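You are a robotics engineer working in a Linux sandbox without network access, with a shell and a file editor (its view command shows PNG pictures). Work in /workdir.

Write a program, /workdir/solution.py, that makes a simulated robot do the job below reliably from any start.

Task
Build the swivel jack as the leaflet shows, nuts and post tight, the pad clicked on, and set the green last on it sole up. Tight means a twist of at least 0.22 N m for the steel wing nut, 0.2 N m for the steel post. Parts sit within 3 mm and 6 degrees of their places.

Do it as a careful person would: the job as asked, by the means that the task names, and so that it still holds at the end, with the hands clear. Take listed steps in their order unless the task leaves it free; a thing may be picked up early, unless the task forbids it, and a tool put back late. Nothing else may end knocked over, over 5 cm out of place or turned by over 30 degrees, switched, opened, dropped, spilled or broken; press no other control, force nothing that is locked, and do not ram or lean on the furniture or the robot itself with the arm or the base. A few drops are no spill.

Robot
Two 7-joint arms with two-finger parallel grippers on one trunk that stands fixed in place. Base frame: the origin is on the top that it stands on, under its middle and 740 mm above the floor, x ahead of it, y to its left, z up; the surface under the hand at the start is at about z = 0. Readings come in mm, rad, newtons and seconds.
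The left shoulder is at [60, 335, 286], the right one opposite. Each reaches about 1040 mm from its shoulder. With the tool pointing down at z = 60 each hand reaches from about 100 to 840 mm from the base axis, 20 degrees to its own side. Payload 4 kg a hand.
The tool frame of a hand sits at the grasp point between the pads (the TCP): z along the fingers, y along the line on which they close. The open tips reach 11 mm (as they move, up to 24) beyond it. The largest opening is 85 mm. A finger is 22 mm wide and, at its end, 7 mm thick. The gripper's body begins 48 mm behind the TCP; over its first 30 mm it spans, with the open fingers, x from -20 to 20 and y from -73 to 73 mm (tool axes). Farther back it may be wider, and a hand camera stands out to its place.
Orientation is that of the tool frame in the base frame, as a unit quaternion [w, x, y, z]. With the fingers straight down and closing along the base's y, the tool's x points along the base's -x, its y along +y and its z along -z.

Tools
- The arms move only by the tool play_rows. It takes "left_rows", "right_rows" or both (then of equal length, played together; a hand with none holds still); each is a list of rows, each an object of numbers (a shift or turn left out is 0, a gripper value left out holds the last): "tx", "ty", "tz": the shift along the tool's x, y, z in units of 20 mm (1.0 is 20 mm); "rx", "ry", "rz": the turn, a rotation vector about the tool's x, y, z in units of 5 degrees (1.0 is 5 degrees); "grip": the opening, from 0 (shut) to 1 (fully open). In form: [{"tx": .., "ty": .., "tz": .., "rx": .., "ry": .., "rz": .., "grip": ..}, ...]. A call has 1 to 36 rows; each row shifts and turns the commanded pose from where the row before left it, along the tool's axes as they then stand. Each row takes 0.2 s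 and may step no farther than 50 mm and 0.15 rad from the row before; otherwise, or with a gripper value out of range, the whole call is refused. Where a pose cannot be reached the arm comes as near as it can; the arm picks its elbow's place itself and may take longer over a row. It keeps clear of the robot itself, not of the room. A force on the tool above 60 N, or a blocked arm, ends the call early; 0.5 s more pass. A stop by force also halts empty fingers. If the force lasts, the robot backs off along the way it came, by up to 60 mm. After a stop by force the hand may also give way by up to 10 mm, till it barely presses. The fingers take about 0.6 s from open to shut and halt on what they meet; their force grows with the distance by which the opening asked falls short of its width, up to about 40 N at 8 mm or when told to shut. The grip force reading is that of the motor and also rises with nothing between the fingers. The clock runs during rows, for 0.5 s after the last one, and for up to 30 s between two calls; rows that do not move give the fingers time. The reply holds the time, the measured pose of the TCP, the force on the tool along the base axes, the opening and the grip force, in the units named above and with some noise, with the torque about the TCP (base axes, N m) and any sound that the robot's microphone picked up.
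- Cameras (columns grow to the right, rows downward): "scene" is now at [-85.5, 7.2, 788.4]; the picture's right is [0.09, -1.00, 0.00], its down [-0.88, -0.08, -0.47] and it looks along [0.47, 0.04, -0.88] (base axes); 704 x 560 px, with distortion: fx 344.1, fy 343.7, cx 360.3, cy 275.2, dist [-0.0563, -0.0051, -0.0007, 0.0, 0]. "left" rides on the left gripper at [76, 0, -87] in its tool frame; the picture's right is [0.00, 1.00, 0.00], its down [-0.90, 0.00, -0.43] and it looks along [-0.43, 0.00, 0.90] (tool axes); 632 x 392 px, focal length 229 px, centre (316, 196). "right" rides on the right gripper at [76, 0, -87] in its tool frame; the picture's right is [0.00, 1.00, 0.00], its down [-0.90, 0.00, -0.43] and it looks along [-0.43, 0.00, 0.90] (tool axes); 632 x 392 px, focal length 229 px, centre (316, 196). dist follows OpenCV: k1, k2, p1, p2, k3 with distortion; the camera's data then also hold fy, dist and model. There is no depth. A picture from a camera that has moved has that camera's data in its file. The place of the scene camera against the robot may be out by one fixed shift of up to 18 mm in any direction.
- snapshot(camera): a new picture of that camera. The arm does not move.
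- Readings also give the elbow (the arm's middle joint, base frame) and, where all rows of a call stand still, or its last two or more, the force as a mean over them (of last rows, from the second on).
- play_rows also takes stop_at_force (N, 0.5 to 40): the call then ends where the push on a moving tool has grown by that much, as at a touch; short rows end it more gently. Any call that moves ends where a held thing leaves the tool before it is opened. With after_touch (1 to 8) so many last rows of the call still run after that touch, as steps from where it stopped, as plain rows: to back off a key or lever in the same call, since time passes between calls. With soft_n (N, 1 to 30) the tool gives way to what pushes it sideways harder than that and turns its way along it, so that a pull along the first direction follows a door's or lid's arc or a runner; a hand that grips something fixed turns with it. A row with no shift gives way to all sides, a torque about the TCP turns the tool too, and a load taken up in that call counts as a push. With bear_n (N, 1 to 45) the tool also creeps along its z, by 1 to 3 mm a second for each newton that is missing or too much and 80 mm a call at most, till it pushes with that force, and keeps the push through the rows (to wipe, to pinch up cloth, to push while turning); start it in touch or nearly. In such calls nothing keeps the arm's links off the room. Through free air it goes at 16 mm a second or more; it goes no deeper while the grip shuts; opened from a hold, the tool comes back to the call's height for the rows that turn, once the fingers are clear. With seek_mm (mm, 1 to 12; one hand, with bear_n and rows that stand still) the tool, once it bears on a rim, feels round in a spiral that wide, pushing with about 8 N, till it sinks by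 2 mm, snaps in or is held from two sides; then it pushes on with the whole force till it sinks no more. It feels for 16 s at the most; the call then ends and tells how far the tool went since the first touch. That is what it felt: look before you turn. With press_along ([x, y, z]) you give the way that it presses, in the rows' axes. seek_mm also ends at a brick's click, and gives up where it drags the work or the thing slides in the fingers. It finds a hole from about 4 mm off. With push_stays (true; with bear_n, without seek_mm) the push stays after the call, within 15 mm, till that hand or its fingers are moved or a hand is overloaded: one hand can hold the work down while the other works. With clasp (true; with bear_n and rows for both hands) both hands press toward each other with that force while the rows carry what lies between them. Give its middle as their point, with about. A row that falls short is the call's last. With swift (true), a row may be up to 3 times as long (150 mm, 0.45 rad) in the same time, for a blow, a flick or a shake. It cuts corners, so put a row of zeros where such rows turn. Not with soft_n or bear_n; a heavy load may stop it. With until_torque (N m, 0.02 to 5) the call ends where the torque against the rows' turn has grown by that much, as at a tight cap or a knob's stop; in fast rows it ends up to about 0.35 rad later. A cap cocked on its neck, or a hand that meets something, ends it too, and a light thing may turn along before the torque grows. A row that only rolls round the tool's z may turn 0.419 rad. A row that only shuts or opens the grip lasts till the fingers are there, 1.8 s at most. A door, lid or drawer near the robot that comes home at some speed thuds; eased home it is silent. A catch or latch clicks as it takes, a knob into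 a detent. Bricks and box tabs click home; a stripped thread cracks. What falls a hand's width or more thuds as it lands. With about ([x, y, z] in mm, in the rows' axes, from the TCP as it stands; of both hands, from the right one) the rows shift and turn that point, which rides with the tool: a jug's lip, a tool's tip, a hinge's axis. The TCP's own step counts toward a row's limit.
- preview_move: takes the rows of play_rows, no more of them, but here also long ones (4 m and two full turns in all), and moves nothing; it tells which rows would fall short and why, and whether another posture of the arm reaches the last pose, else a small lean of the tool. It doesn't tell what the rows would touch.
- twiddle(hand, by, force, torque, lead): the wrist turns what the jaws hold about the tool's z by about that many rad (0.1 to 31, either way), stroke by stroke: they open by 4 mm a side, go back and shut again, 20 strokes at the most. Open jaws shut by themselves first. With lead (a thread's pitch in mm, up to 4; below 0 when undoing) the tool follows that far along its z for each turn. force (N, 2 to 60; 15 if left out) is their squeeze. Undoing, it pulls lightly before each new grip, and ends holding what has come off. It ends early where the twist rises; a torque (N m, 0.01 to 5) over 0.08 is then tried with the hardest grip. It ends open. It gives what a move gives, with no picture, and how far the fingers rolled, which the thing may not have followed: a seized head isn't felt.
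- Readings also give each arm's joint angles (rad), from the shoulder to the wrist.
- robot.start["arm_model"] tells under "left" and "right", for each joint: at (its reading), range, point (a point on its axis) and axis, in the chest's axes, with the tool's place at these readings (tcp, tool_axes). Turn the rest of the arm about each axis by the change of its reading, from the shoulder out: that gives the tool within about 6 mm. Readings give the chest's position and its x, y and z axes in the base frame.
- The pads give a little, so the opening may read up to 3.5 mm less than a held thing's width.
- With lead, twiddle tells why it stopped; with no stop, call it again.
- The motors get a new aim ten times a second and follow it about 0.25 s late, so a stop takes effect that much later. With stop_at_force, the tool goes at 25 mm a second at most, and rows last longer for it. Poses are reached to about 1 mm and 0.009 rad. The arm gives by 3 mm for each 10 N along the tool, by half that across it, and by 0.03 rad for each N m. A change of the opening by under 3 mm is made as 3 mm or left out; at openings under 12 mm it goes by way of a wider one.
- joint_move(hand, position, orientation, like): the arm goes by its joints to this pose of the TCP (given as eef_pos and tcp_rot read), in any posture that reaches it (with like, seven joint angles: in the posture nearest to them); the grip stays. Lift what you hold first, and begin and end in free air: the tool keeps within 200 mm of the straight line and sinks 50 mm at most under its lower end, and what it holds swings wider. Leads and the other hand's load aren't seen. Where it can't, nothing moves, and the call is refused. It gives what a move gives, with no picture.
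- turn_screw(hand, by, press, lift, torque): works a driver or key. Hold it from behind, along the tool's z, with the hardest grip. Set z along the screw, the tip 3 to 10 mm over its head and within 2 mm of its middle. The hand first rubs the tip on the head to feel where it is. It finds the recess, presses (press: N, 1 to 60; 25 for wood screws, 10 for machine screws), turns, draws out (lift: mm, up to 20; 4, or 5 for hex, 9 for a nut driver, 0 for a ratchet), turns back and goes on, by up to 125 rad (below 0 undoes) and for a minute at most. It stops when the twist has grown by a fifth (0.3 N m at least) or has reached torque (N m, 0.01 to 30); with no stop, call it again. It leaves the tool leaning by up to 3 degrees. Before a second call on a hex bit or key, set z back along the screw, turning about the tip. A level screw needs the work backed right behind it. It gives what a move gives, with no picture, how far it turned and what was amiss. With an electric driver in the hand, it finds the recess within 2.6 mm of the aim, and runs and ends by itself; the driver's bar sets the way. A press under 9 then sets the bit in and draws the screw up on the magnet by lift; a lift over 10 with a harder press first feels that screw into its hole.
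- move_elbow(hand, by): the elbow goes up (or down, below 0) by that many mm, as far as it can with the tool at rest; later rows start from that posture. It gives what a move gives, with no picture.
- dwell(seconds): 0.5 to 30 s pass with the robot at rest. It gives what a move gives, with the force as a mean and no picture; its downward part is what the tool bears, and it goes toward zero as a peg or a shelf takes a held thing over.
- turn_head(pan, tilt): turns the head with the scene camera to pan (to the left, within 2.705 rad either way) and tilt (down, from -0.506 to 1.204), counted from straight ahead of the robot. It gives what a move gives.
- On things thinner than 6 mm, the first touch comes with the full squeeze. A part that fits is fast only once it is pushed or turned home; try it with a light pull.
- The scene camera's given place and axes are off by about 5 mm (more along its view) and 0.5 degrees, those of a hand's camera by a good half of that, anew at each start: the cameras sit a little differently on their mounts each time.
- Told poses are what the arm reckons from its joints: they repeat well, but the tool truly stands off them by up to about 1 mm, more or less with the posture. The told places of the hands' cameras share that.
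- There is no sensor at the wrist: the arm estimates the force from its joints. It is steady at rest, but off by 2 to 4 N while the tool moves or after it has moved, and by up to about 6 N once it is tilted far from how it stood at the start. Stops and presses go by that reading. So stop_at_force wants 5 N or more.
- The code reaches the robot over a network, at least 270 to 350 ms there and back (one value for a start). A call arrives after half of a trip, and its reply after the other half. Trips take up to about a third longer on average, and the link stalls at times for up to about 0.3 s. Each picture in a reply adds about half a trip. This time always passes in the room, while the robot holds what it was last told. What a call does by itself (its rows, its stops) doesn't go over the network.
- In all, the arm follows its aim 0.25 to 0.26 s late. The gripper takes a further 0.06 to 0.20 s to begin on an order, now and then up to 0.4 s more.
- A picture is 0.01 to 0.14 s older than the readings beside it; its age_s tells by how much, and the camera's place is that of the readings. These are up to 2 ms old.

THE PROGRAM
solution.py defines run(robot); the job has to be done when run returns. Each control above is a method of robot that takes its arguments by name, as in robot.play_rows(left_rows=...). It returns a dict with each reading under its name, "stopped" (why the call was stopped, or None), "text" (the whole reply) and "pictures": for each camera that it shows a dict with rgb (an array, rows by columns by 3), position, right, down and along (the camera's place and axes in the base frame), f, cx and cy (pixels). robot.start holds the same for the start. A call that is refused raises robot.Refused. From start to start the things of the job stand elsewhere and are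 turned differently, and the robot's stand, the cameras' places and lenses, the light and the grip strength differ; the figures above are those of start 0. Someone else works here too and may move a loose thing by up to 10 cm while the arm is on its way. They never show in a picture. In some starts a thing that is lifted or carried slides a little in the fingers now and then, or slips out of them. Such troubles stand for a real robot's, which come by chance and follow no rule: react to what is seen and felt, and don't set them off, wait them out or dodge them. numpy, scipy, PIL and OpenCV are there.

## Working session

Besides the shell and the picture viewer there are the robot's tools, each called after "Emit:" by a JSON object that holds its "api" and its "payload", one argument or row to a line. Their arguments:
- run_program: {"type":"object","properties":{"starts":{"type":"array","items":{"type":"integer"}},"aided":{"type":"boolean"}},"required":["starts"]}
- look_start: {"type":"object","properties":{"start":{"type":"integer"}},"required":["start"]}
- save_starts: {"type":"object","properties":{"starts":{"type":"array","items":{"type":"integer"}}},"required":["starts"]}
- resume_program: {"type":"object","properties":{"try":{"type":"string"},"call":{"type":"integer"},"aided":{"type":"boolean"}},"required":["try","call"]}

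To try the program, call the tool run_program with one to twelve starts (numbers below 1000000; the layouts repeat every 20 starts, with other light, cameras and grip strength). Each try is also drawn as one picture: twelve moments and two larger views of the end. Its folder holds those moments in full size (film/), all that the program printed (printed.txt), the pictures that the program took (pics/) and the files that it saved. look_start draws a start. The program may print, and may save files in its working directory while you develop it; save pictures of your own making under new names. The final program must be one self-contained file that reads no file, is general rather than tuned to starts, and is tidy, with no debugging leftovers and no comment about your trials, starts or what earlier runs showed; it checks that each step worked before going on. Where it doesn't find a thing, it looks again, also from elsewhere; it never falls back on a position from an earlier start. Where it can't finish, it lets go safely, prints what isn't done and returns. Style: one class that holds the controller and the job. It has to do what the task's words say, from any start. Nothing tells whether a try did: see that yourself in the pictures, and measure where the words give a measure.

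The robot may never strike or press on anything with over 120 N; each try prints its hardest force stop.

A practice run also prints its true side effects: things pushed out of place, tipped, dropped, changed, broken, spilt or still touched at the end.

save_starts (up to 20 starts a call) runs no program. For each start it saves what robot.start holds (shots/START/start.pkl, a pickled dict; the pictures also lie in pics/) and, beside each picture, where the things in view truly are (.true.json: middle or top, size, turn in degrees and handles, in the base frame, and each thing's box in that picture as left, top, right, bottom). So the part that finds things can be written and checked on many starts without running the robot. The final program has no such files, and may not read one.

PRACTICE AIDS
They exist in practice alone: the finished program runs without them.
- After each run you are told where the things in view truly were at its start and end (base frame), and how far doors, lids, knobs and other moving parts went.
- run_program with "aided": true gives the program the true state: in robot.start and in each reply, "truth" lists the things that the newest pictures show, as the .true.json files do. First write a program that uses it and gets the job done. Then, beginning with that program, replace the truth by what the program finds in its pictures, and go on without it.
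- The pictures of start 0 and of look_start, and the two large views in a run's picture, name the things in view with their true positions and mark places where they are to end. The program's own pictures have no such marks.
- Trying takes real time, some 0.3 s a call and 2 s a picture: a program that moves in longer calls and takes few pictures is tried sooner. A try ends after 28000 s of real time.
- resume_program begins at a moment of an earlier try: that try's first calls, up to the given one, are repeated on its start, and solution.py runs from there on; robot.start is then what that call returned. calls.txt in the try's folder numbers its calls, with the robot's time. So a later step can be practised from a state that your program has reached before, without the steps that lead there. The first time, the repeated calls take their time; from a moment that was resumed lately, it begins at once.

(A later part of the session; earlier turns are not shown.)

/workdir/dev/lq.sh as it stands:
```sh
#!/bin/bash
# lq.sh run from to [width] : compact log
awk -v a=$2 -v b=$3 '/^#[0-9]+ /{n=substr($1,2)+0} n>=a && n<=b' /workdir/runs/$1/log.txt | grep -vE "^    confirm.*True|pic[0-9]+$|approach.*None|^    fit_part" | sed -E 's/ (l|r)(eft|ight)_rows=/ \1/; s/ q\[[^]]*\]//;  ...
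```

```bash
cd /workdir && cat src/g_class.py; ls runs/031_start117; dev/lq.sh 031_start117 100 150 260
```

```text
class JackBuilder:
    """The controller for both arms, and the job. A step that cannot be done raises RuntimeError."""

    def __init__(self, robot):
        self.robot, self.reading = robot, robot.start
        self.mount = {camera: np.eye(4) for camera in (*HANDS, "scene")}
        self.wood = {}
        self.fixtures = [(TRUNK, np.eye(4))]
        self.bed, self.things = None, []
        self.held = dict.fromkeys(HANDS)
        self.aimed = {hand: self.tool(hand) for hand in HANDS}
        self.shunned, self.empty, self.snapped = [], [], False

    # ------------------------------------------------------------ readings and moves

    def tool(self, hand):
        turn = Rotation.from_quat(np.roll(self.reading[hand + "_tcp_rot"], -1))
        return pose(self.reading[hand + "_eef_pos"], turn.as_matrix())

    def width(self, hand):
        return self.reading[hand + "_gripper_width"]

    def force(self, hand):
        return np.array(self.reading[hand + "_wrist_force"])

    def call(self, control, **arguments):
        """Runs a control of the robot; returns why it was stopped or refused, if it was."""
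        try:
            self.reading = getattr(self.robot, control)(**arguments)
        except self.robot.Refused as refusal:
            return f"refused: {refusal}"
        if "hand" in arguments:
            self.aimed[arguments["hand"]] = self.tool(arguments["hand"])
        self.snapped |= "snap" in str(self.reading.get("heard"))
        return self.reading["stopped"]

    def follow(self, hand, way, opening=None, **options):
        """Moves the tool through the poses and keeps track of the commanded one, on which rows build."""
        for first in range(0, len(way), 36):
            leg = [self.aimed[hand], *way[first:first + 36]]
            rows = rows_through(leg)
            if opening is not None:
                rows[0]["grip"] = float(np.clip(opening / FULLY_OPEN, 0, 1))
            stopped = self.call("play_rows", **{hand + "_rows": rows}, **options)
            stopped = stopped or "out of reach" in self.reading["text"] and "out of reach"
            now = self.tool(hand)
            if stopped and "on the row's line" in stopped:
                self.aimed[hand] = min((T for A, B in zip(leg, leg[1:]) for T in between(A, B, 0.2, 0.5)),
                                       key=lambda T: sum(gap(T, now)))
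            elif "bear_n" in options and not stopped:
                drawn = now if "seek_mm" in options else leg[-1]
                self.aimed[hand] = shifted(drawn, ((now - drawn)[2, 3] - GIVE * self.force(hand)[2]) * UP)
            elif stopped or max(gap(leg[-1], now)) > 25:
                self.aimed[hand] = now
            else:
                free = not options and max(gap(leg[0], leg[-1])) > 8
                self.aimed[hand] = part_way(leg[-1], now, 0.4 * free)
            if stopped:
                if "left the tool" in stopped:
                    self.holding(hand)
                return stopped
        return None

    def glide(self, hand, goal, step=20.0, **options):
        return self.follow(hand, between(self.aimed[hand], goal, step), **options)

    def rise(self, hand, by, step=20.0):
        return self.glide(hand, shifted(self.aimed[hand], by * UP), step)

    def set_opening(self, hand, width):
        self.follow(hand, [self.aimed[hand]], width)

    def obstacles(self, *but):
        return self.fixtures + [(thing.shape, thing.T) for thing in self.things
                                if thing.hand is None and not any(thing is other for other in but)]

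    def room(self, hand, T, enough):
        """The clearance of the hand, with what it holds, if it stood at T."""
        others, thing, other = self.obstacles(), self.held[hand], partner(hand)
        others.append((hand_shape(self.width(other)), self.tool(other)))
        if self.held[other]:
            others.append((self.held[other].shape, self.tool(other) @ self.held[other].in_hand))
        least = clearance(hand_shape(self.width(hand)), T, others, enough)
        return min(least, clearance(thing.shape, T @ thing.in_hand, others, enough)) if thing else least

    def routes(self, hand, goal):
        """Clear ways to the goal, the lowest first."""
        start, heavy = self.aimed[hand], self.held[hand] and self.held[hand].shape.radius > 100
        at_ends = min(self.room(hand, T, 30) for T in (start, goal))
        at_ends = min(at_ends - 1, 0.7 * at_ends)
        heights = 0, *max(start[2, 3], goal[2, 3]) + np.array([0, 35, 70, 120, 180, 250])
        for erect, height, detour in product((True, False), heights, (0, 130)):
            way = course(hand, start, goal, height, detour, (25.0, 5.0) if heavy else (45.0, 8.0), erect)
            if all(strain_at(hand, T) < np.inf and self.room(hand, T, 21) >= min(20, at_ends + min(
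                    np.linalg.norm((T - end)[:2, 3]) for end in (start, goal)) / 8) for T in way[1:]):
                yield way

    def in_reach(self, hand, way):
        """Whether the arm, from its present posture, follows the whole way."""
        stride = -(-len(way) // 36)
        rows = rows_through([*way[:-1:stride], way[-1]])
        try:
            return "every row is in reach" in self.robot.preview_move(**{hand + "_rows": rows})["text"]
        except self.robot.Refused:
            return False

    def go(self, hand, goal, then=(), opening=None):
        for way in islice(self.routes(hand, goal), 3):
            if self.in_reach(hand, [*way, goal, *then]):
                return not self.follow(hand, way[1:] or way, opening) and max(gap(self.tool(hand), goal)) < 5
        return False

    def travel(self, hand, goal, then=(), opening=None):
        """Goes through free air to the goal, in a posture that also reaches the poses `then`."""
        self.untwist(hand, 2.3)
        self.raise_elbow(hand)
        return (self.go(hand, goal, then, opening) or self.unroll(hand) and self.go(hand, goal, then, opening)
                or self.untwist(hand, 1.4) and self.go(hand, goal, then, opening))

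    def unroll(self, hand):
        """Turns a wrist that is near the end of its roll back toward the middle."""
        roll = self.reading[hand + "_joint angles"][6] * (1 if hand == "left" else -1)
        way = rolled(self.aimed[hand], -75 * np.sign(roll), 15)
        return abs(roll) > 2.2 and all(self.room(hand, T, 11) > 10 for T in way) and not self.follow(hand, way)

    def raise_elbow(self, hand, beyond=80):
        """Lifts an elbow that has swung far to the side."""
        way = unit(wrist_of(self.tool(hand)) - SHOULDERS[hand])
        elbow = self.reading[hand + "_elbow"] - SHOULDERS[hand]
        out = elbow - elbow @ way * way
        sunk = np.linalg.norm(out) * np.hypot(*way[:2]) - out[2]
        if sunk > beyond:
            self.call("move_elbow", hand=hand, by=float(sunk))

    def untwist(self, hand, beyond):
        """Brings an arm whose shoulder or wrist is wound up beyond that angle back into its plain posture.

        The joints are moved where the upper arm is nearly upright and the wrist nearly straight.
        """
        joints = self.reading[hand + "_joint angles"]
        if max(abs(joints[0]), abs(joints[2]), abs(joints[4]) + 0.7 * (joints[5] < 0)) < beyond:
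            return False
        T = parked(hand, 550, 330, -42)
        joints, strain = postures(hand, T)
        return any(self.go(hand, S) for S in (T, *(parked(hand, aside=aside) for aside in (48, 20, -5)))) and not self.call(
            "joint_move", hand=hand, position=T[:3, 3].tolist(), like=joints[strain.argmin()].tolist(),
            orientation=np.roll(Rotation.from_matrix(T[:3, :3]).as_quat(), 1).tolist())

    def park(self, hand):
        if gap(self.tool(hand), parked(hand))[0] > 30 and self.travel(hand, parked(hand)):
            if self.untwist(hand, 1.8):
                self.go(hand, parked(hand))
            self.raise_elbow(hand, 10)

    def make_way(self, hand):
        self.park(partner(hand))

    # ------------------------------------------------------------ looking

    def view_of(self, camera, picture):
        rgb, centre = np.ascontiguousarray(picture["rgb"]), np.array([picture["cx"], picture["cy"]]) - 0.5
        axes = np.column_stack([picture["right"], picture["down"], picture["along"]])
        told = pose(picture["position"], Rotation.from_matrix(axes).as_matrix())
        if "dist" in picture:
            lens = np.array([[picture["f"], 0, centre[0]], [0, picture["f"], centre[1]], [0, 0, 1]])
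            rgb = cv2.undistort(rgb, lens, np.array(picture["dist"], float))
        view = Record(told=told, T=told @ self.mount[camera], f=picture["f"], centre=centre, chroma=chroma(rgb),
                      tones=cv2.GaussianBlur(np.sqrt(rgb.astype(np.float32) / 255), (0, 0), 0.6))
        fingers = np.zeros(rgb.shape[:2], np.uint8)
        if camera in HANDS:
            paint(fingers, hand_shape(self.width(camera)).in_view, self.tool(camera), view, value=1)
        view.free = cv2.dilate(fingers, np.ones((5, 5), np.uint8)) == 0
        view.plates = view.bare = np.zeros_like(view.free)
        if camera not in self.wood:
            self.wood[camera] = wood_tint(view)
        view.colours = colours_of(view.chroma - self.wood[camera])
        return view

    def look(self, camera):
        return self.view_of(camera, self.robot.snapshot(camera=camera)["pictures"][camera])

    def look_at(self, hand, point, yaws=None, distance=270.0, leans=(-20, 0, -35, 15)):
        """A view of the point from one of these sides, or None if the hand gets to none."""
        now = yaw_between(pointing_down(0), self.tool(hand))
        options = []
        for (i, yaw), (k, lean) in product(enumerate(yaws or now + np.array([0, 30, -30, 60, -60, 100, -100, 180])),
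                                           enumerate(leans)):
            T = viewing(point, yaw, lean, distance)
            options.append((strain_at(hand, T) + 0.3 * i + 0.3 * k + 9 * (abs(winding(hand, T)) > 155), T))
        options = [T for cost, T in sorted(options, key=lambda option: option[0])
                   if cost < np.inf and self.room(hand, T, 25) >= 25]
        for T in options[:3]:
            if self.travel(hand, T, opening=None if self.held[hand] else FULLY_OPEN):
                return self.look(hand)
        return None

    def pinpoint(self, hand, shape, T, view, others):
        """The shape's pose near T in this view, and the camera's own share in it.

        That share turns with the hand, so a second view after a quarter turn tells it from the true place.
        """
        start, first, slack = self.aimed[hand], self.tool(hand), (2, 2, 0.01, 0.01, 0.01, 0.01)
        T = fit(shape, T, [view], slack, (4, 3, 2, 2), others())
        sides = [twisted(start, 0, turn * UP, T[:3, 3]) for turn in (90, -90)]
        if not any(self.go(hand, side) for side in sorted(sides, key=lambda side: abs(winding(hand, side)))):
            return T, np.zeros(3)
        second = fit(shape, T, [self.look(hand)], slack, (4, 3, 2, 2), others())
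        turn = spin(yaw_between(first, self.tool(hand)))[:2, :2]
        share = np.r_[np.linalg.solve(np.eye(2) - turn, (T - second)[:2, 3]), 0]
        self.go(hand, start)
        return T, share * (np.linalg.norm(share) < 3.5)

    def floor_under(self, points, margin=0.0, sunk=False):
        """The height of the bench, the board or whatever else bears at each point."""
        level = np.zeros(len(points))
        plates = [(thing.shape, thing.T) for thing in self.built() if thing.name in PLATES]
        for shape, T in plates + self.fixtures[1:3 if sunk else 4]:
            piece = shape.solids[0]
            local = apply(inverse(T), points) * (1, 1, 0) + piece.corners.mean(0) * UP
            level = np.maximum(level, (distance_to(piece, local) < margin) * (T[2, 3] + piece.corners[:, 2].max()))
        return level

    def settled(self, shape, T):
        """T lowered or raised until the shape rests on what is under it."""
        points = apply(T, shape.skin)
        in_holder = shape is KINDS["brass pin"] and tilt_of(T) < 10
        return shifted(T, (self.floor_under(points, -1.0, in_holder) - points[:, 2]).max() * UP)

    def likeness(self, shape, T, views, others):
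        """How well colour and edges in the views speak for the shape at T, from 0 to 1."""
        colour = [colour_match(shape, T, view, evidence_of(view, shape.colour, others), 1)[0] for view in views]
        return np.mean(colour) * edge_support(shape, T, views, others) if views else 0.0

    def showing(self, shape, T, views, others, count=3):
        """The nearest of the views that show most of the shape."""
        points = apply(T, shape.skin[::7])
        scored = [(np.linalg.norm(view.T[:3, 3] - T[:3, 3]) / share ** 2, view) for view in views
                  for share in [unhidden(view, points, others).mean()] if share > 0.45]
        return [view for _, view in sorted(scored, key=lambda pair: pair[0])[:count]]

    def measure(self, shape, T, views, others, thorough=False):
        """The likeness and the pose of a loose part near T: flat on its floor, or else leaning."""
        flat, others = T, in_the_way(shape, T, views, others)
        for reaches in ((6, 4), (3, 2, 2)):
            flat = self.settled(shape, self.levelled(shape, flat))
            flat = fit(shape, flat, views, (9, 9, 0.1, 0.1, 0.1, 20), reaches, others)
        found = [((0.9 if tumbled(shape, flat) else 1.1) * self.likeness(shape, flat, views, others), flat)]
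        if len(views) > 1 or shape.radius > 50:
            starts = [T]
            if thorough:
                starts += [self.settled(shape, twisted(flat, 0, spin(way)[:3, 0] * lean * 25 / max(25, shape.radius / 2),
                                                       apply(flat, shape.middle)))
                           for way in range(0, 360, 90) for lean in (28, 58)]
            for start in starts:
                leaning = fit(shape, start, views, (9, 9, 6, 20, 20, 20), (7, 5, 4, 3, 2, 2), others)
                resting, level = self.settled(shape, leaning), self.levelled(shape, leaning)
                turned_over = shape.twin and gap(level, flat)[1] > 60
                if gap(resting, leaning)[0] < 3.5 and gap(level, leaning)[1] > 4 and not turned_over:
                    found.append((self.likeness(shape, leaning, views, others), resting))
        return max(found, key=lambda pair: pair[0])

    @staticmethod
    def levelled(shape, T):
        """T tipped into the nearest way in which the shape rests on a flat floor."""
        own = [pose(turn=rest)[2, :3] for rest in (*shape.rests, shape.twin or UPRIGHT)] + [-UP] * shape.reversible
        ups = [T[:3, :3] @ up for up in own]
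        if not shape.period:
            ups = [up[2] * T[:3, 2] + abs(up[0]) * unit(UP - T[2, 2] * T[:3, 2]) for up in own]
        elif shape.period == 180:
            ups += [T[:3, :3] @ (up * (-1, -1, 1)) for up in own]
        return twisted(T, 0, tip_over(max(ups, key=lambda up: up[2]), UP), apply(T, shape.middle))

    def guesses(self, shape, view, evidence, pixel):
        """The likeliest poses of the shape over a patch of its colour, for each way in which it may rest."""
        best = []
        for rest in shape.rests:
            span, found = shape.period if rest in (UPRIGHT, UPSIDE_DOWN) else 180 if shape.reversible else 360, []
            for yaw in range(0, max(span, 1), 20 if shape.radius < 40 else 10):
                T = spin(yaw) @ pose(turn=rest)
                for _ in range(2):
                    centre = apply(T, shape.body)
                    T = self.settled(shape, shifted(T, on_level(view, pixel, centre[2]) - centre))
                centre = apply(T, shape.body)
                at, depth = project(view, centre)
                score, shift = colour_match(shape, T, view, evidence, int(min(shape.radius, 30) * view.f / depth))
                found.append((score, shifted(T, on_level(view, at + shift, centre[2]) - centre)))
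            found.sort(key=lambda pair: -pair[0])
            best += [(score - 0.1 * k, T) for k, (score, T) in enumerate(found[:2]) if score > 0.3]
        return [T for score, T in best if score > max(score for score, _ in best) - 0.2]

    def candidates(self, names, views, others):
        """Likely poses of parts of one colour, best first, as (likeness in one view, name, pose)."""
        patches, tried, found = [], [], []
        for view in views:
            evidence = evidence_of(view, KINDS[names[0]].colour, others)
            for pixel, area in blobs(view, evidence):
                at = on_level(view, pixel, 20)
                if 50 < area < 30000 and (np.abs(at[:2] - (300, 110)) < (360, 640)).all():
                    patches.append((np.linalg.norm(at - view.T[:3, 3]) / area ** 0.25, at, area, pixel, view, evidence))
        for _, at, area, pixel, view, evidence in sorted(patches, key=lambda patch: patch[0]):
            if sum(np.linalg.norm(at - earlier) < 25 for earlier in tried) < 2:
                tried.append(at)
                for name in dict.fromkeys(names):
                    shape = KINDS[name]
                    for T in self.guesses(shape, view, evidence, pixel) if 0.1 < area / shape.radius ** 2 < 7 else ():
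                        T = fit(shape, T, [view], (9, 9, 0.1, 0.1, 0.1, 20), (5, 3, 2))
                        score = colour_match(shape, T, view, evidence, 1)[0] * edge_support(shape, T, [view], others)
                        found.append((score * (0.5 if tumbled(shape, T) else 1), name, T))
        return sorted(found, key=lambda entry: -entry[0])

    def doubt(self, shape, at):
        """Shadows on the bed and the print on the board's tag look like steel; nor is a spot trusted that felt empty."""
        local = apply(inverse(self.bed.T), at)[:2]
        deceptive = (np.abs(local) < (125, 70)).all() or shape.radius < 35 and (np.abs(local - TAG) < (62, 16)).all()
        misses = sum(np.linalg.norm(at - spot) < 25 for spot in self.empty)
        return 0.1 * (shape.colour == GREY and deceptive) + 0.06 * misses

    def spot(self, names, views, strictness=1.0):
        """Adds the named parts to the known things wherever the views show them."""
        for colour in (GREEN, TEAL, RED, GOLD, GREY):
            wanted, others, patches = [name for name in names if KINDS[name].colour == colour], self.obstacles(), []
            for score, name, T in self.candidates(wanted, views, others) if wanted else ():
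                shape, at = KINDS[name], apply(T, KINDS[name].middle)
                rivals = [patch for patch in patches if np.linalg.norm(patch.at - at) < 20 + shape.radius / 3]
                seen = self.showing(shape, T, views, others) if score > shape.least / 3 else []
                if seen and len(rivals) < 4 and not any(patch.score > max(0.4, 1.5 * score) for patch in rivals):
                    score, T = self.measure(shape, T, seen, others)
                    patches.append(Record(name=name, shape=shape, T=T, at=at, views=seen, score=score))
            for patch in sorted(patches, key=lambda patch: -patch.score):
                taken = any(distance_to(piece, apply(inverse(thing.T), patch.at)) < 5 for thing in self.things
                            if thing.hand is None and not thing.built for piece in thing.shape.solids)
                if patch.name in wanted and patch.score > patch.shape.least / 3 and not taken:
                    if patch.score < 0.35:
                        patch.score, patch.T = self.measure(patch.shape, patch.T, patch.views, others, True)
                    if patch.score > strictness * patch.shape.least + self.doubt(patch.shape, patch.at):
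                        wanted.remove(patch.name)
                        self.things = [thing for thing in self.things if thing.name != patch.name or thing.score]
                        self.things.append(Record(**vars(patch), hand=None, built=False))

    def built(self):
        return [thing for thing in self.things if thing.built]

    def missing(self):
        known = [thing.name for thing in self.things if thing.score]
        return [name for name in KINDS for _ in range(1 + (name in PAIRS) - known.count(name))]

    def find_bed(self, view):
        """The bed's pose from the patch of its size and colour, or None."""
        evidence, found = evidence_of(view, GREY, ()), [(0.12, None)]
        for pixel, area in blobs(view, evidence):
            if 15000 < area < 70000:
                turns = [shifted(spin(yaw), on_level(view, pixel, BED_LEVEL + 10) - 10 * UP) for yaw in range(0, 180, 10)]
                T = max(turns, key=lambda T: colour_match(BED, T, view, evidence)[0])
                for end in (0, 180):
                    T = fit(BED, T @ spin(end), [view], (30, 30, 0.1, 0.1, 0.1, 10), (12, 8, 5, 3, 2))
                    label = project(view, apply(T, [(x, -58, 10) for x in range(50, 112, 4)]))[0]
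                    shine = cv2.remap(view.tones, *label.T[:, None].astype(np.float32), cv2.INTER_LINEAR).mean()
                    found.append((self.likeness(BED, T, [view], ()) + 0.2 * (shine - 0.7), T))
        return max(found, key=lambda pair: pair[0])[1]

    def set_out(self, T):
        """Lays out the bed and what stands around it."""
        self.bed = Record(name="bed", shape=BED, T=T, score=1.0, hand=None, built=True)
        self.things = [self.bed]
        board = pose(T[:3, 3] + (BOARD_TOP - BED_LEVEL) * UP, (0, 0, heading(T[:3, 0])))
        self.fixtures = [(TRUNK, np.eye(4))] + [(shape, board) for shape in (BOARD, RACK, HOLDER, LEAFLET, FLANNEL)]

calls.txt
film
film.png
log.txt
pics
printed.txt
replies.pkl
solution.py
state_288.pkl
state_38.pkl
#100 t182 r18 p[296.8,-173.9,76.3] F[-1.3,0.7,-0.9] Mz0.22 w26.0 
#101 t184 r2 p[296.2,-173.7,55.1] F[-1.4,1.5,0.7] Mz0.2 w26.0 
#102 t186 r7 sf=6 p[296.1,-174.3,48.7] F[-1.8,0.7,0.5] Mz0.05 w26.0 
 lower h=8.4 of 12 off(tool) [0. -7.2]
 set_down right . [296.2 -174.4 40.3 -108.6 -63.1 34.9] -> True 
#103 t187 r1 p[296.1,-174.3,48.8] F[-2.0,0.4,2.3] Mz-0.02 w35.6 
#104 t190 r12 p[329.5,-193.9,72.5] F[-0.4,0.9,1.3] Mz0.18 w35.6 
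#105 t192 r2 p[329.5,-193.9,107.9] F[-1.1,1.0,0.7] Mz-0.02 w35.6 
#107 t195 r10 p[279.1,-164.1,103.2] F[-0.7,-0.1,0.2] Mz0.17 w85.2 
 spot -> None <pad [398.3 -229.5 11.9 -4.1] s0.63>
 tell_sides right <index block [282.4 -163.4 46.2 -130.5 26.4 69.6] s0.13> . -> None 
#110 t199 r2 p[253.0,-178.0,137.4] F[0.1,1.5,-0.9] Mz0.23 w85.2 
#113 t202 r4 p[269.5,-155.9,111.8] F[0.2,1.3,0.6] Mz0.1 w84.8 
 spot -> None <bearing ring [92.4 -184.6 0. 0.7] s0.32>
#115.7 preview_move {'right_rows': 12} right hand would fall short: row 8 (row 8: joint 4 at its end (1 is at the shoulder); short by 31.0 mm and 0.052 rad; another posture of the arm reaches the last pose)
 shun right [424.9 331.7 44.5 78.7 103.5 66.3] -> None 
#117 t206 r1 p[271.4,-152.3,112.1] F[-0.2,0.9,0.1] Mz0.08 w85.2 
#119.7 preview_move {'right_rows': 13} right hand would fall short: row 8,9,10 (row 8: joint 4 at its end (1 is at the shoulder); short by 28.0 mm and 0.087 rad; another posture of the arm reaches the last pose)
 shun right [435.2 417.4 44.7 18.9 148.7 91.9] -> None 
#121 t209 r2 p[274.0,-148.3,110.7] F[-0.2,1.6,0.3] Mz0.19 w85.2 
 approach <index block [280.2 -162.6 23.9 -110.6 29.3 110.6] s0.33> . -> <plan right c7.4 at[273.5 -148.1 44.8] lean90 slant24 open44> 
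#124 t214 r16 sf=9 p[273.2,-148.1,44.1] F[1.4,1.2,0.5] Mz0.14 w44.0 
#125 t216 r1 p[273.2,-148.1,44.3] F[1.3,1.4,0.5] Mz0.13 w26.0 
 held index block w26.0 in_hand [-0.1 -0.5 22.1] seems [1.8 0.6 -3.6] turn 1.8
#127 t220 r9 sf=14 p[273.2,-147.5,85.4] F[0.3,0.7,-1.7] Mz0.11 w26.0 
 take -> True 
#129 t224 r14 p[277.4,-155.1,81.0] F[0.2,2.9,-1.0] Mz-0.27 w26.0 
#130 t225 r2 p[277.9,-155.8,59.3] F[0.9,1.7,-0.8] Mz-0.09 w26.0 
#131 t227 r7 sf=6 p[278.2,-156.1,52.9] F[1.0,2.5,-0.6] Mz-0.13 w26.0 
 lower h=8.1 of 12 off(tool) [-0.1 7.4]
 set_down right . [277.8 -156. 44.8 111.4 38.7 20.3] -> True 
#132 t228 r1 p[278.3,-156.1,53.1] F[0.7,2.8,0.9] Mz-0.16 w35.6 
#133 t231 r12 p[250.5,-126.2,73.3] F[0.9,1.9,0.7] Mz-0.2 w35.6 
#134 t233 r2 p[250.7,-127.3,108.9] F[1.3,1.7,1.1] Mz-0.19 w35.6 
#136 t236 r11 p[289.7,-172.3,103.0] F[0.1,1.1,-0.1] Mz0.08 w85.2 
 confirm <index block [289.3 -172.1 11.9 149.9] s0.33> . -> False by [0. 0. 0.]
 spot -> None <index block [304.9 -173.2 29.9 -10.5 -27.4 144.5] s0.23>
#139 t239 r1 p[299.8,-179.0,123.5] F[-0.8,2.2,0.2] Mz0.03 w85.2 
 tell_sides right <index block [315.6 -181.4 29. -107.5 26. 104.2] s0.24> . -> None 
#142 t244 r1 p[306.2,-172.0,116.2] F[0.1,2.2,0.6] Mz0.11 w85.2 
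 approach <index block [313.9 -185.8 23.9 -107.9 33. 107.9] s0.38> . -> <plan right c6.5 at[303.1 -178.5 46.8] lean90 slant0 open44> 
#145 t249 r15 sf=9 p[302.9,-178.2,46.6] F[-0.6,0.8,1.1] Mz0.16 w43.6 
#146 t251 r1 p[303.1,-178.2,47.0] F[0.3,1.4,0.6] Mz0.05 w26.0 
 held index block w26.0 in_hand [-0.5 -0.4 22.6] seems [0.7 0.3 -2.4] turn 2.4
#148 t254 r9 sf=14 p[303.2,-178.5,86.3] F[-0.4,1.7,-1.9] Mz-0.04 w26.0 
 take -> True 
#150 t257 r9 p[295.4,-174.8,77.6] F[-0.6,-0.4,-0.9] Mz0.25 w26.0 
```

```bash
cd /workdir && cat dev/dw.py; cat dev/harness.py; cat dev/s_tumble.py; cat dev/mk.py; ls runs/031_start117/pics | head -100
```

```text
import sys,glob,json,pickle,time;sys.path.append('/workdir/dev')
import os; os.chdir('/workdir')
_s=''.join(open(_f).read() for _f in sorted(glob.glob('/workdir/src/[a-k]_*.py'))); open('/tmp/all.py','w').write(_s); exec(compile(_s,'/tmp/all.py','exec'))
import cam
np.set_printoptions(suppress=True,precision=2,linewidth=200)
def mkview(p):
    c=cam.load(p); R=np.column_stack([c['right'],c['down'],c['along']]); R=Rotation.from_matrix(R).as_matrix()
    v=Record(name=p,rgb=c['rgb'],T=pose(c['position'],R),f=c['f'],centre=np.array([c['cx']-.5,c['cy']-.5])); v.told=v.T.copy()
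    v.tones=cv2.GaussianBlur(np.sqrt(c['rgb'].astype('f4')/255),(0,0),.6)
    free=np.ones(c['rgb'].shape[:2],np.uint8)
    cv2.fillPoly(free,[np.array([[0,392],[0,380],[85,302],[150,285],[212,225],[250,225],[250,270],[228,310],[228,345],[405,345],[405,310],[385,270],[385,225],[430,225],[490,285],[550,300],[632,370],[632,392]])],0)
    v.free=free>0
    return v
def views(run,cam_): return [mkview(f[:-4]) for f in sorted(glob.glob(f'runs/{run}/pics/*_{cam_}.png'))]
def asc(v): return dict(position=v.T[:3,3],right=v.T[:3,0],down=v.T[:3,1],along=v.T[:3,2],f=v.f,cx=v.centre[0]+.5,cy=v.centre[1]+.5,rgb=v.rgb)
def overlay(v,items,size=300,others=(),pad=1.25,text=None):
    shape,T=items[0]; px,_=project(v,apply(T,shape.corners)); c=(px.min(0)+px.max(0))/2; S=size/(min(700,np.ptp(px,axis=0).max()*pad)+6)
    M=np.array([[S,0,size/2-S*c[0]],[0,S,size/2-S*c[1]]]); im=cv2.warpAffine(v.rgb[:,:,::-1],M,(size,size),flags=cv2.INTER_CUBIC)
    for shape,T in items:
        for p in project(v,apply(T,shape.points[visible_edges(shape,T,v,others)]))[0]:
            q=(p*S+M[:,2]); cv2.circle(im,tuple((q*16).astype(int)),12,(255,0,255),-1,cv2.LINE_AA,4)
    cv2.putText(im,text or getattr(v,'name','').split('/')[-1],(2,10),0,.35,(0,255,255),1)
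    return im
def sheet(ims,cols,out='view/a.png'):
    h=max(i.shape[0] for i in ims); w=max(i.shape[1] for i in ims); M=np.zeros((-(-len(ims)//cols)*h,cols*w,3),'u1')
    for k,i in enumerate(ims): M[k//cols*h:k//cols*h+i.shape[0],k%cols*w:k%cols*w+i.shape[1]]=i
    cv2.imwrite(out,M)
def rv(T): return np.r_[T[:3,3],np.degrees(Rotation.from_matrix(T[:3,:3]).as_rotvec())]
def truth(n):
    T={}
    for f in glob.glob(f'shots/{n%20}/pics/*.true.json'):
        for x in json.load(open(f))['things']: T[(x['name'],tuple(x['centre']))]=x
    return list(T.values())
def truebed(n):
    p=[t for t in truth(n) if t['name']=='brass last pin'][0]['centre']; return pose((p[0]-186.9,p[1]+189.9,14),(0,0,-90))
def near(V,P,n,dmax=300):
    out=[(np.linalg.norm(v.T[:3,3]-P),i) for i,v in enumerate(V) if unhidden(v,P+box((-12,12),(-12,12),(0,)),()).all()]
    return [V[i] for d,i in sorted(out)[:n] if d<dmax]
exec(open('/workdir/dev/harness.py').read())
NAMES={'spindle foot':'spindle foot','steel washer':'washer','index block':'index block','brass bearing ring':'bearing ring','swivel arm':'swivel arm','black collar':'collar','brass last pin':'brass pin','red index pin':'index pin','long toe sleeve':'sleeve','yellow spacer':'spacer','toe saddle':'saddle','green last':'last','steel wing nut':'wing nut','steel post':'post','rubber toe pad':'pad'}
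def rdir(run): return glob.glob(f'/workdir/runs/{run}*')[0] if '_start' not in run else '/workdir/runs/'+run
def replay(run,call=None):
    """controller in the saved state at or before `call`, and all views of the run by call number"""
    d=rdir(run); R=pickle.load(open(d+'/replies.pkl','rb')); J=JackBuilder(Record(start=R[0]))
    ns=sorted(int(f.split('_')[-1][:-4]) for f in glob.glob(d+'/state_*.pkl')); base=ns[-1]-len(R)+1
    n=ns[0] if call is None else max([k for k in ns if k<=call] or ns[:1]); restore(J,pickle.load(open(f'{d}/state_{n}.pkl','rb')))
    snaps=[i for i,r in enumerate(R) if isinstance(r,dict) and i and r.get('name','snapshot' if r.get('pictures') else '')=='snapshot']
    files=sorted(glob.glob(d+'/pics/*.png'),key=lambda f:int(f.split('/')[-1].split('_')[0]))[-len(snaps):] if snaps else []; V={}
    for i,r in enumerate(R):
        if isinstance(r,dict) and 'left_eef_pos' in r: J.reading=r
        if i in snaps:
            f=files[snaps.index(i)]; h=f.split('_')[-1][:-4]; c=dict(r['pictures'][h]); c['rgb']=cam.load(f[:-4])['rgb']; v=J.view_of(h,c); v.rgb=c['rgb']; v.name=f'#{i+base} {h}'; v.hand=h; v.tool=J.tool(h) if h in HANDS else None; v.reading=J.reading; V[i+base]=v
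    return J,V
def compare(J,n):
    out=[]
    for t in truth(n):
        if t['name'] not in NAMES: continue
        c=[(np.linalg.norm(apply(x.T,x.shape.middle)-t['centre']),x) for x in J.things if x.name==NAMES[t['name']]]
        if not c: out.append(f"{t['name']} MISSING {t['centre']}"); continue
        d,x=min(c,key=lambda a:a[0]); tl=tilt_of(x.T)
        if d>2.5 or abs(tl-t['tilt'])>5 or x.score<.25: out.append(f"{x.name} d{d:.1f} tilt {tl:.0f}/{t['tilt']} s{x.score:.2f}")
    return out
def load(run,n):
    R=pickle.load(open(rdir(run)+'/replies.pkl','rb')); J=JackBuilder(Record(start=R[0])); restore(J,pickle.load(open(rdir(run)+f'/state_{n}.pkl','rb')))
    J.reading=[r for r in R[:n+1] if isinstance(r,dict) and 'left_eef_pos' in r][-1]; J.aimed={h:J.tool(h) for h in HANDS}; return J

# ---- dev harness
import pickle, time, traceback, sys
np.set_printoptions(suppress=True, precision=1, linewidth=220)
def rv(T): return np.r_[T[:3,3],np.degrees(Rotation.from_matrix(T[:3,:3]).as_rotvec())]
class Proxy:
    def __init__(s, robot, base=0):
        s.r=robot; s.pics=0; s.h='left'; s.start=robot.start; s.Refused=robot.Refused; s.n=base; s.rec=[s.strip(robot.start)]; s.f=open('log.txt','w'); s.t=robot.start.get('time_s',0); s.cpu=time.process_time()
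    def strip(s,o): return {k:({c:{a:b for a,b in p.items() if a!='rgb'} for c,p in v.items()} if k=='pictures' else v) for k,v in o.items()}
    def log(s,*a): print(*a,file=s.f,flush=True)
    def __getattr__(s,name):
        def f(**kw):
            cpu=time.process_time()-s.cpu
            try: o=getattr(s.r,name)(**kw)
            except s.Refused as e: s.n+=1; s.log('REFUSED',name,e); s.rec.append(str(e)); raise
            s.rec.append(s.strip(o)); s.cpu=time.process_time()
            s.n+=1; s.rec[-1]['kw']=kw; s.rec[-1]['name']=name
            h=s.h=kw.get('hand') or ('left' if 'left_rows' in kw else 'right' if 'right_rows' in kw else s.h); opt={k:(len(v) if k.endswith('rows') else v) for k,v in kw.items() if k not in('position','orientation','like','press_along')}
            if h+'_eef_pos' in o:
                s.t=o['time_s']; extra=[l for l in o['text'].split('\n') if not l.startswith(('left_','right_','left joints','right joints','time_s','chest','head','truth'))]
                s.log(f"#{s.n} t{s.t:.0f} c{cpu:.0f} {name if name!='play_rows' else ''} {' '.join(f'{k}={v}' for k,v in opt.items())} p{o[h+'_eef_pos']} F{o[h+'_wrist_force']} M{o[h+'_moment']} w{o[h+'_gripper_width']} g{o[h+'_grasp_force']} q{np.round(o[h+'_joint angles'],1).tolist()}",' '.join(extra).replace("the force on the tool changed by as much as was asked; the commanded pose now lies on the row's line, as far along as the tool got","FORCE")[:330])
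            elif name=='snapshot': s.pics+=1; s.log(f'#{s.n} c{cpu:.0f} pic{s.pics}')
            elif 'every row is in' not in o['text']: s.log(f"#{s.n} c{cpu:.1f} {name} {opt}", o['text'][:200].replace('\n',' ') if name!='snapshot' and 'every row is in' not in o['text'] else '')
            return o
        return f
def state_of(J):
    def th(t): return {k:v for k,v in vars(t).items() if k not in('shape','views')}
    return dict(mount=J.mount,wood=J.wood,home=J.fixtures[-1][1],things=[th(t) for t in J.things])
def restore(J,st):
    J.mount,J.wood=st['mount'],st['wood']; J.set_out(shifted(st['home'],2*UP)); J.things=[Record(**t,shape=KINDS.get(t['name'],BED),views=[]) for t in st['things']]; J.bed=J.things[0]
    if J.bed.T[2,3]<13:
        J.move_bed(shifted(J.bed.T,2*UP)); J.mount={k:m@pose((0,0,-2*(k in HANDS))) for k,m in J.mount.items()}
    for t in J.things:
        t.score=getattr(t,'score',1.0)
        if t.hand: J.held[t.hand]=t
def brief(x):
    if isinstance(x,np.ndarray) and x.shape==(4,4): return str(rv(x))
    if isinstance(x,Record):
        if hasattr(x,'name') and hasattr(x,'T'): return f"<{x.name} {rv(x.T)} s{getattr(x,'score',0):.2f}>"
        if hasattr(x,'grip'): return f"<plan {x.hand} c{x.cost:.1f} at{rv(x.at)[:3]} lean{tilt_of(x.grip@pose(turn=(0,180,0))):.0f} slant{tilt_of(x.at@pose(turn=(0,180,0))):.0f} open{x.opening}>"
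        return '.'
    if isinstance(x,(float,np.floating)): return f'{x:.2f}'
    if isinstance(x,(list,tuple)): return '['+' '.join(map(brief,x[:4]))+']'
    return str(x)[:40]
def instrument(J,P):
    def wrap(name):
        g=getattr(J,name)
        def f(*a,**k):
            before={id(t):(t.T,getattr(t,'in_hand',None)) for t in J.things}; bed=J.bed.T if J.bed else None
            ob=getattr(a[1],'on_bed',None) if name=='refit' else None
            if name=='regard': t=J.held[a[0]]; o,os_=t.in_hand,t.seems
            washeld=name=='put_down' and J.held[a[0]]
            r=g(*a,**k); extra=''
            if name=='regard':
                sup,S=J.seeming(a[0],t.seems,a[1],(3,2,2)); mid=t.shape.middle
                P.log(f"    regard {t.name} {'SLID' if t.in_hand is not o else 'still'} {apply(S,mid)-apply(os_,mid)} turn {(os_[:3,:3]@turn_between(os_,S))[1]:.1f} sup {sup:.2f}"); return r
            if name=='note_held':
                t=a[1]; P.log(f"    held {t.name} w{t.width} in_hand {apply(t.in_hand,t.shape.middle)} seems {apply(t.seems,t.shape.middle)-apply(t.in_hand,t.shape.middle)} turn {(t.in_hand[:3,:3]@turn_between(t.in_hand,t.seems))[1]:.1f}"); return r
            if name in('untwist','unroll') and not r: return r
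            if name=='tell_sides' and a[1].T is before[id(a[1])][0]: return r
            if name=='put_down' and not washeld: return r
            if name=='refit_bed': P.log(f"    refit_bed {(J.bed.T-bed)[:3,3]} yaw{yaw_between(bed,J.bed.T):.2f} sup{edge_support(BED,J.bed.T,[a[0]],J.obstacles(J.bed)+J.carried()):.2f} {r}"); return r
            if name=='pinpoint': P.log(f"    pinpoint moved {(r[0]-a[2])[:3,3]} share(tool) {J.tool(a[0])[:3,:3].T@r[1]} sup{edge_support(a[1],r[0],[a[3]],a[4]()):.2f}"); return r
            if name=='lower': P.log(f"    lower h={J.height_over(a[0],a[1]):.1f} of {a[2]} off(tool) {(J.tool(a[0])[:3,:3].T@(J.tool(a[0])-a[1])[:3,3])[:2]}"); return r
            if name=='refit':
                if a[1] is not J.bed: P.log(f"    refit {a[1].name} {(a[1].T-J.bed.T@ob)[:3,3]} sup{edge_support(a[1].shape,a[1].T,[a[0]],J.in_front_of(a[1])):.2f}")
                return r
            if name=='sight_last':
                t=J.held[a[0]]; T=J.tool(a[0])@t.in_hand; tr=[x for x in J.reading.get('truth',[]) if x['name']=='green last']
                P.log(f"    sight_last {r} moved hole {apply(t.in_hand,(LAST_HOLE,0,109))-apply(before[id(t)][1],(LAST_HOLE,0,109))} turn {turn_between(before[id(t)][1],t.in_hand)} centre {apply(T,t.shape.middle)} yaw {heading(T[:3,0]):.1f} tilt {tilt_of(T):.1f} pin {a[1].on.T[:3,3]}",[(x['centre'],x['yaw'],x['tilt']) for x in tr]); return r
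            if name=='seated': extra=''
            if name=='confirm': extra=f"by {a[0].T[:3,3]-before[id(a[0])][0][:3,3]}"
            if name=='spot': extra=' '.join(brief(t) for t in J.things if id(t) not in before)
            if name!='spot' or extra: P.log('   ',name,' '.join(map(brief,a)) if name not in('refit','spot') else '','->',brief(r),extra)
            if name in STEPS: pickle.dump(state_of(J),open(f'state_{P.n}.pkl','wb')); P.log('=====',name,brief(a[0]) if a else '',f'done at call {P.n} t {P.t}')
            return r
        setattr(J,name,f)
    for name in TRACED+STEPS:
        if hasattr(J,name): wrap(name)
LAYOUTS={0: [441, 410], 1: [469, 516], 2: [459, 377], 3: [502, 475], 4: [409, 427], 5: [406, 499], 6: [518, 468], 7: [424, 480], 8: [453, 507], 9: [456, 440], 10: [441, 604], 11: [475, 531], 12: [459, 377], 13: [478, 417], 14: [417, 403], 15: [460, 497], 16: [478, 383], 17: [559, 498], 18: [459, 377], 19: [377, 428]}
def layout(P): return min(LAYOUTS,key=lambda n:sum(np.abs(np.array(LAYOUTS[n])-x['centre'][:2]).sum() for x in P.start.get('truth',[]) if x['name']=='green last'))
STEPS=['survey','fit_part','set_last']
TRACED=['spot','confirm','approach','take','regard','refit','lower','slide_in','seated','untwist','hand_over','screw_on','click_on','start_in','lock_arm','shift','press_wings','unroll','note_held','put_down','set_down','holds_fast','tighten','shun','refit_bed','pinpoint','twist','find_bed_again','perch','rescue','sight_last','ease_on','tell_sides','line_up','press_hub','take_stock']
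def run(robot):
    P=Proxy(robot,RESUME[0] if RESUME else 0); J=JackBuilder(P); instrument(J,P)
    try:
        if RESUME: restore(J,pickle.loads(RESUME[1]))
        script(J,P)
    except Exception:
        P.log(traceback.format_exc()); print(traceback.format_exc()[-300:])
    finally:
        pickle.dump(state_of(J),open(f'state_{P.n}.pkl','wb')); pickle.dump(P.rec,open('replies.pkl','wb')); P.log('end',P.n,'cpu',time.process_time())
def script(J,P):
    n=layout(P); P.log("layout",n); J.survey()
    def true(name):
        J.look('scene'); r=P.rec[-1].get('truth',[]); P.log('TRUE',[(x['name'],x['centre'],x['yaw'],x['tilt']) for x in r if x['name'].endswith(name)])
    def target(name):
        if name=='last': return J.meeting_place()
        return J.place_on(J.bed,20,0,30,12,keyed=KINDS[name].period,**(dict(slant=1,sweep=180,drop=7.5) if name=='post' else {}))
    todo=[[('last',(55,0,0),10),('pad',(0,90,0),3),('pad',(0,170,0),10),('index block',(0,58,0),12)],
          [('swivel arm',(80,0,0),40),('post',(0,180,0),2),('saddle',(0,70,0),3)],
          [('spindle foot',(0,85,0),45),('last',(-55,0,0),10),('spacer',(0,90,0),2),('index block',(0,-58,0),12)]][n%3]
    if n==7:
        t=J.loose('post'); yaw=heading(t.T[:3,2]); J.make_way('left')
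        for y,lean in ((0,25),(180,25),(0,-55),(180,-55)):
            v=J.look_at('left',apply(t.T,t.shape.middle),[yaw+y],170,(lean,)); P.log('POSTVIEW',y,lean,v is not None,rv(t.T))
    for k,(name,turn,drop) in enumerate(todo):
        try:
            t=J.loose(name); S=t.shape
            seats=[J.settled(S,pose(s,(0,0,yaw))@pose(turn=turn)@pose(-S.middle)) for s in J.free_spots(t) for yaw in range(0,360,30)]
            place=J.place(seats.copy,keyed=360,drop=drop,slant=90,fix=J.set_down)
            plan=J.approach(t,place)
            if not plan or not J.take(t,plan): P.log('===== MESS FAILED',name); continue
            J.deliver(plan.hand,plan.seat,place); J.park(plan.hand); true(name); P.log('===== messed',name,P.n)
            near=apply(t.T,S.middle)
            if k+1<len(todo) and todo[k+1][0]==name: continue
            J.forget(t)
            t,plan=J.fetch(name,target(name),near); J.glide(plan.hand,plan.at,8); J.let_go(plan.hand,60); J.park(plan.hand); true(name); P.log('===== fetched',name,P.n)
        except Exception: P.log(traceback.format_exc())
        for h in HANDS: J.put_down(h)
"""mk.py [script.py [run call]] : builds solution.py; 'final' builds it without the harness"""
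import sys,glob
src=''.join(open(f).read() for f in sorted(glob.glob('/workdir/src/[a-k]_*.py')))
if sys.argv[1:]==['final']: out=src+open('/workdir/src/z_run.py').read()
else:
    out=src+open('/workdir/dev/harness.py').read()
    out+=open(sys.argv[1]).read() if len(sys.argv)>1 else 'def script(J,P): J.build()\n'
    out+='RESUME=%r\n'%(None if len(sys.argv)<3 else (int(sys.argv[3]),open(f'/workdir/runs/{sys.argv[2]}/state_{sys.argv[3]}.pkl','rb').read()),)
open('/workdir/solution.py','w').write(out); compile(out,'s','exec')
000_left.json
000_left.png
000_right.json
000_right.png
000_scene.json
000_scene.png
007_right.json
007_right.png
010_right.json
010_right.png
014_right.json
014_right.png
017_right.json
017_right.png
025_left.json
025_left.png
029_left.json
029_left.png
033_left.json
033_left.png
036_left.json
036_left.png
040_left.json
040_left.png
044_left.json
044_left.png
047_left.json
047_left.png
051_left.json
051_left.png
057_left.json
057_left.png
065_left.json
065_left.png
069_left.json
069_left.png
072_left.json
072_left.png
079_right.json
079_right.png
083_right.json
083_right.png
088_right.json
088_right.png
091_right.json
091_right.png
096_right.json
096_right.png
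099_right.json
099_right.png
103_right.json
103_right.png
108_right.json
108_right.png
112_right.json
112_right.png
117_right.json
117_right.png
130_right.json
130_right.png
133_right.json
133_right.png
136_right.json
136_right.png
141_right.json
141_right.png
145_right.json
145_right.png
150_right.json
150_right.png
162_right.json
162_right.png
165_right.json
165_right.png
169_right.json
169_right.png
173_right.json
173_right.png
185_right.json
185_right.png
189_right.json
189_right.png
195_left.json
195_left.png
199_left.json
199_left.png
211_left.json
211_left.png
215_left.json
215_left.png
218_left.json
218_left.png
222_left.json
222_left.png
234_left.json
234_left.png
238_left.json
238_left.png
241_left.json
241_left.png
```

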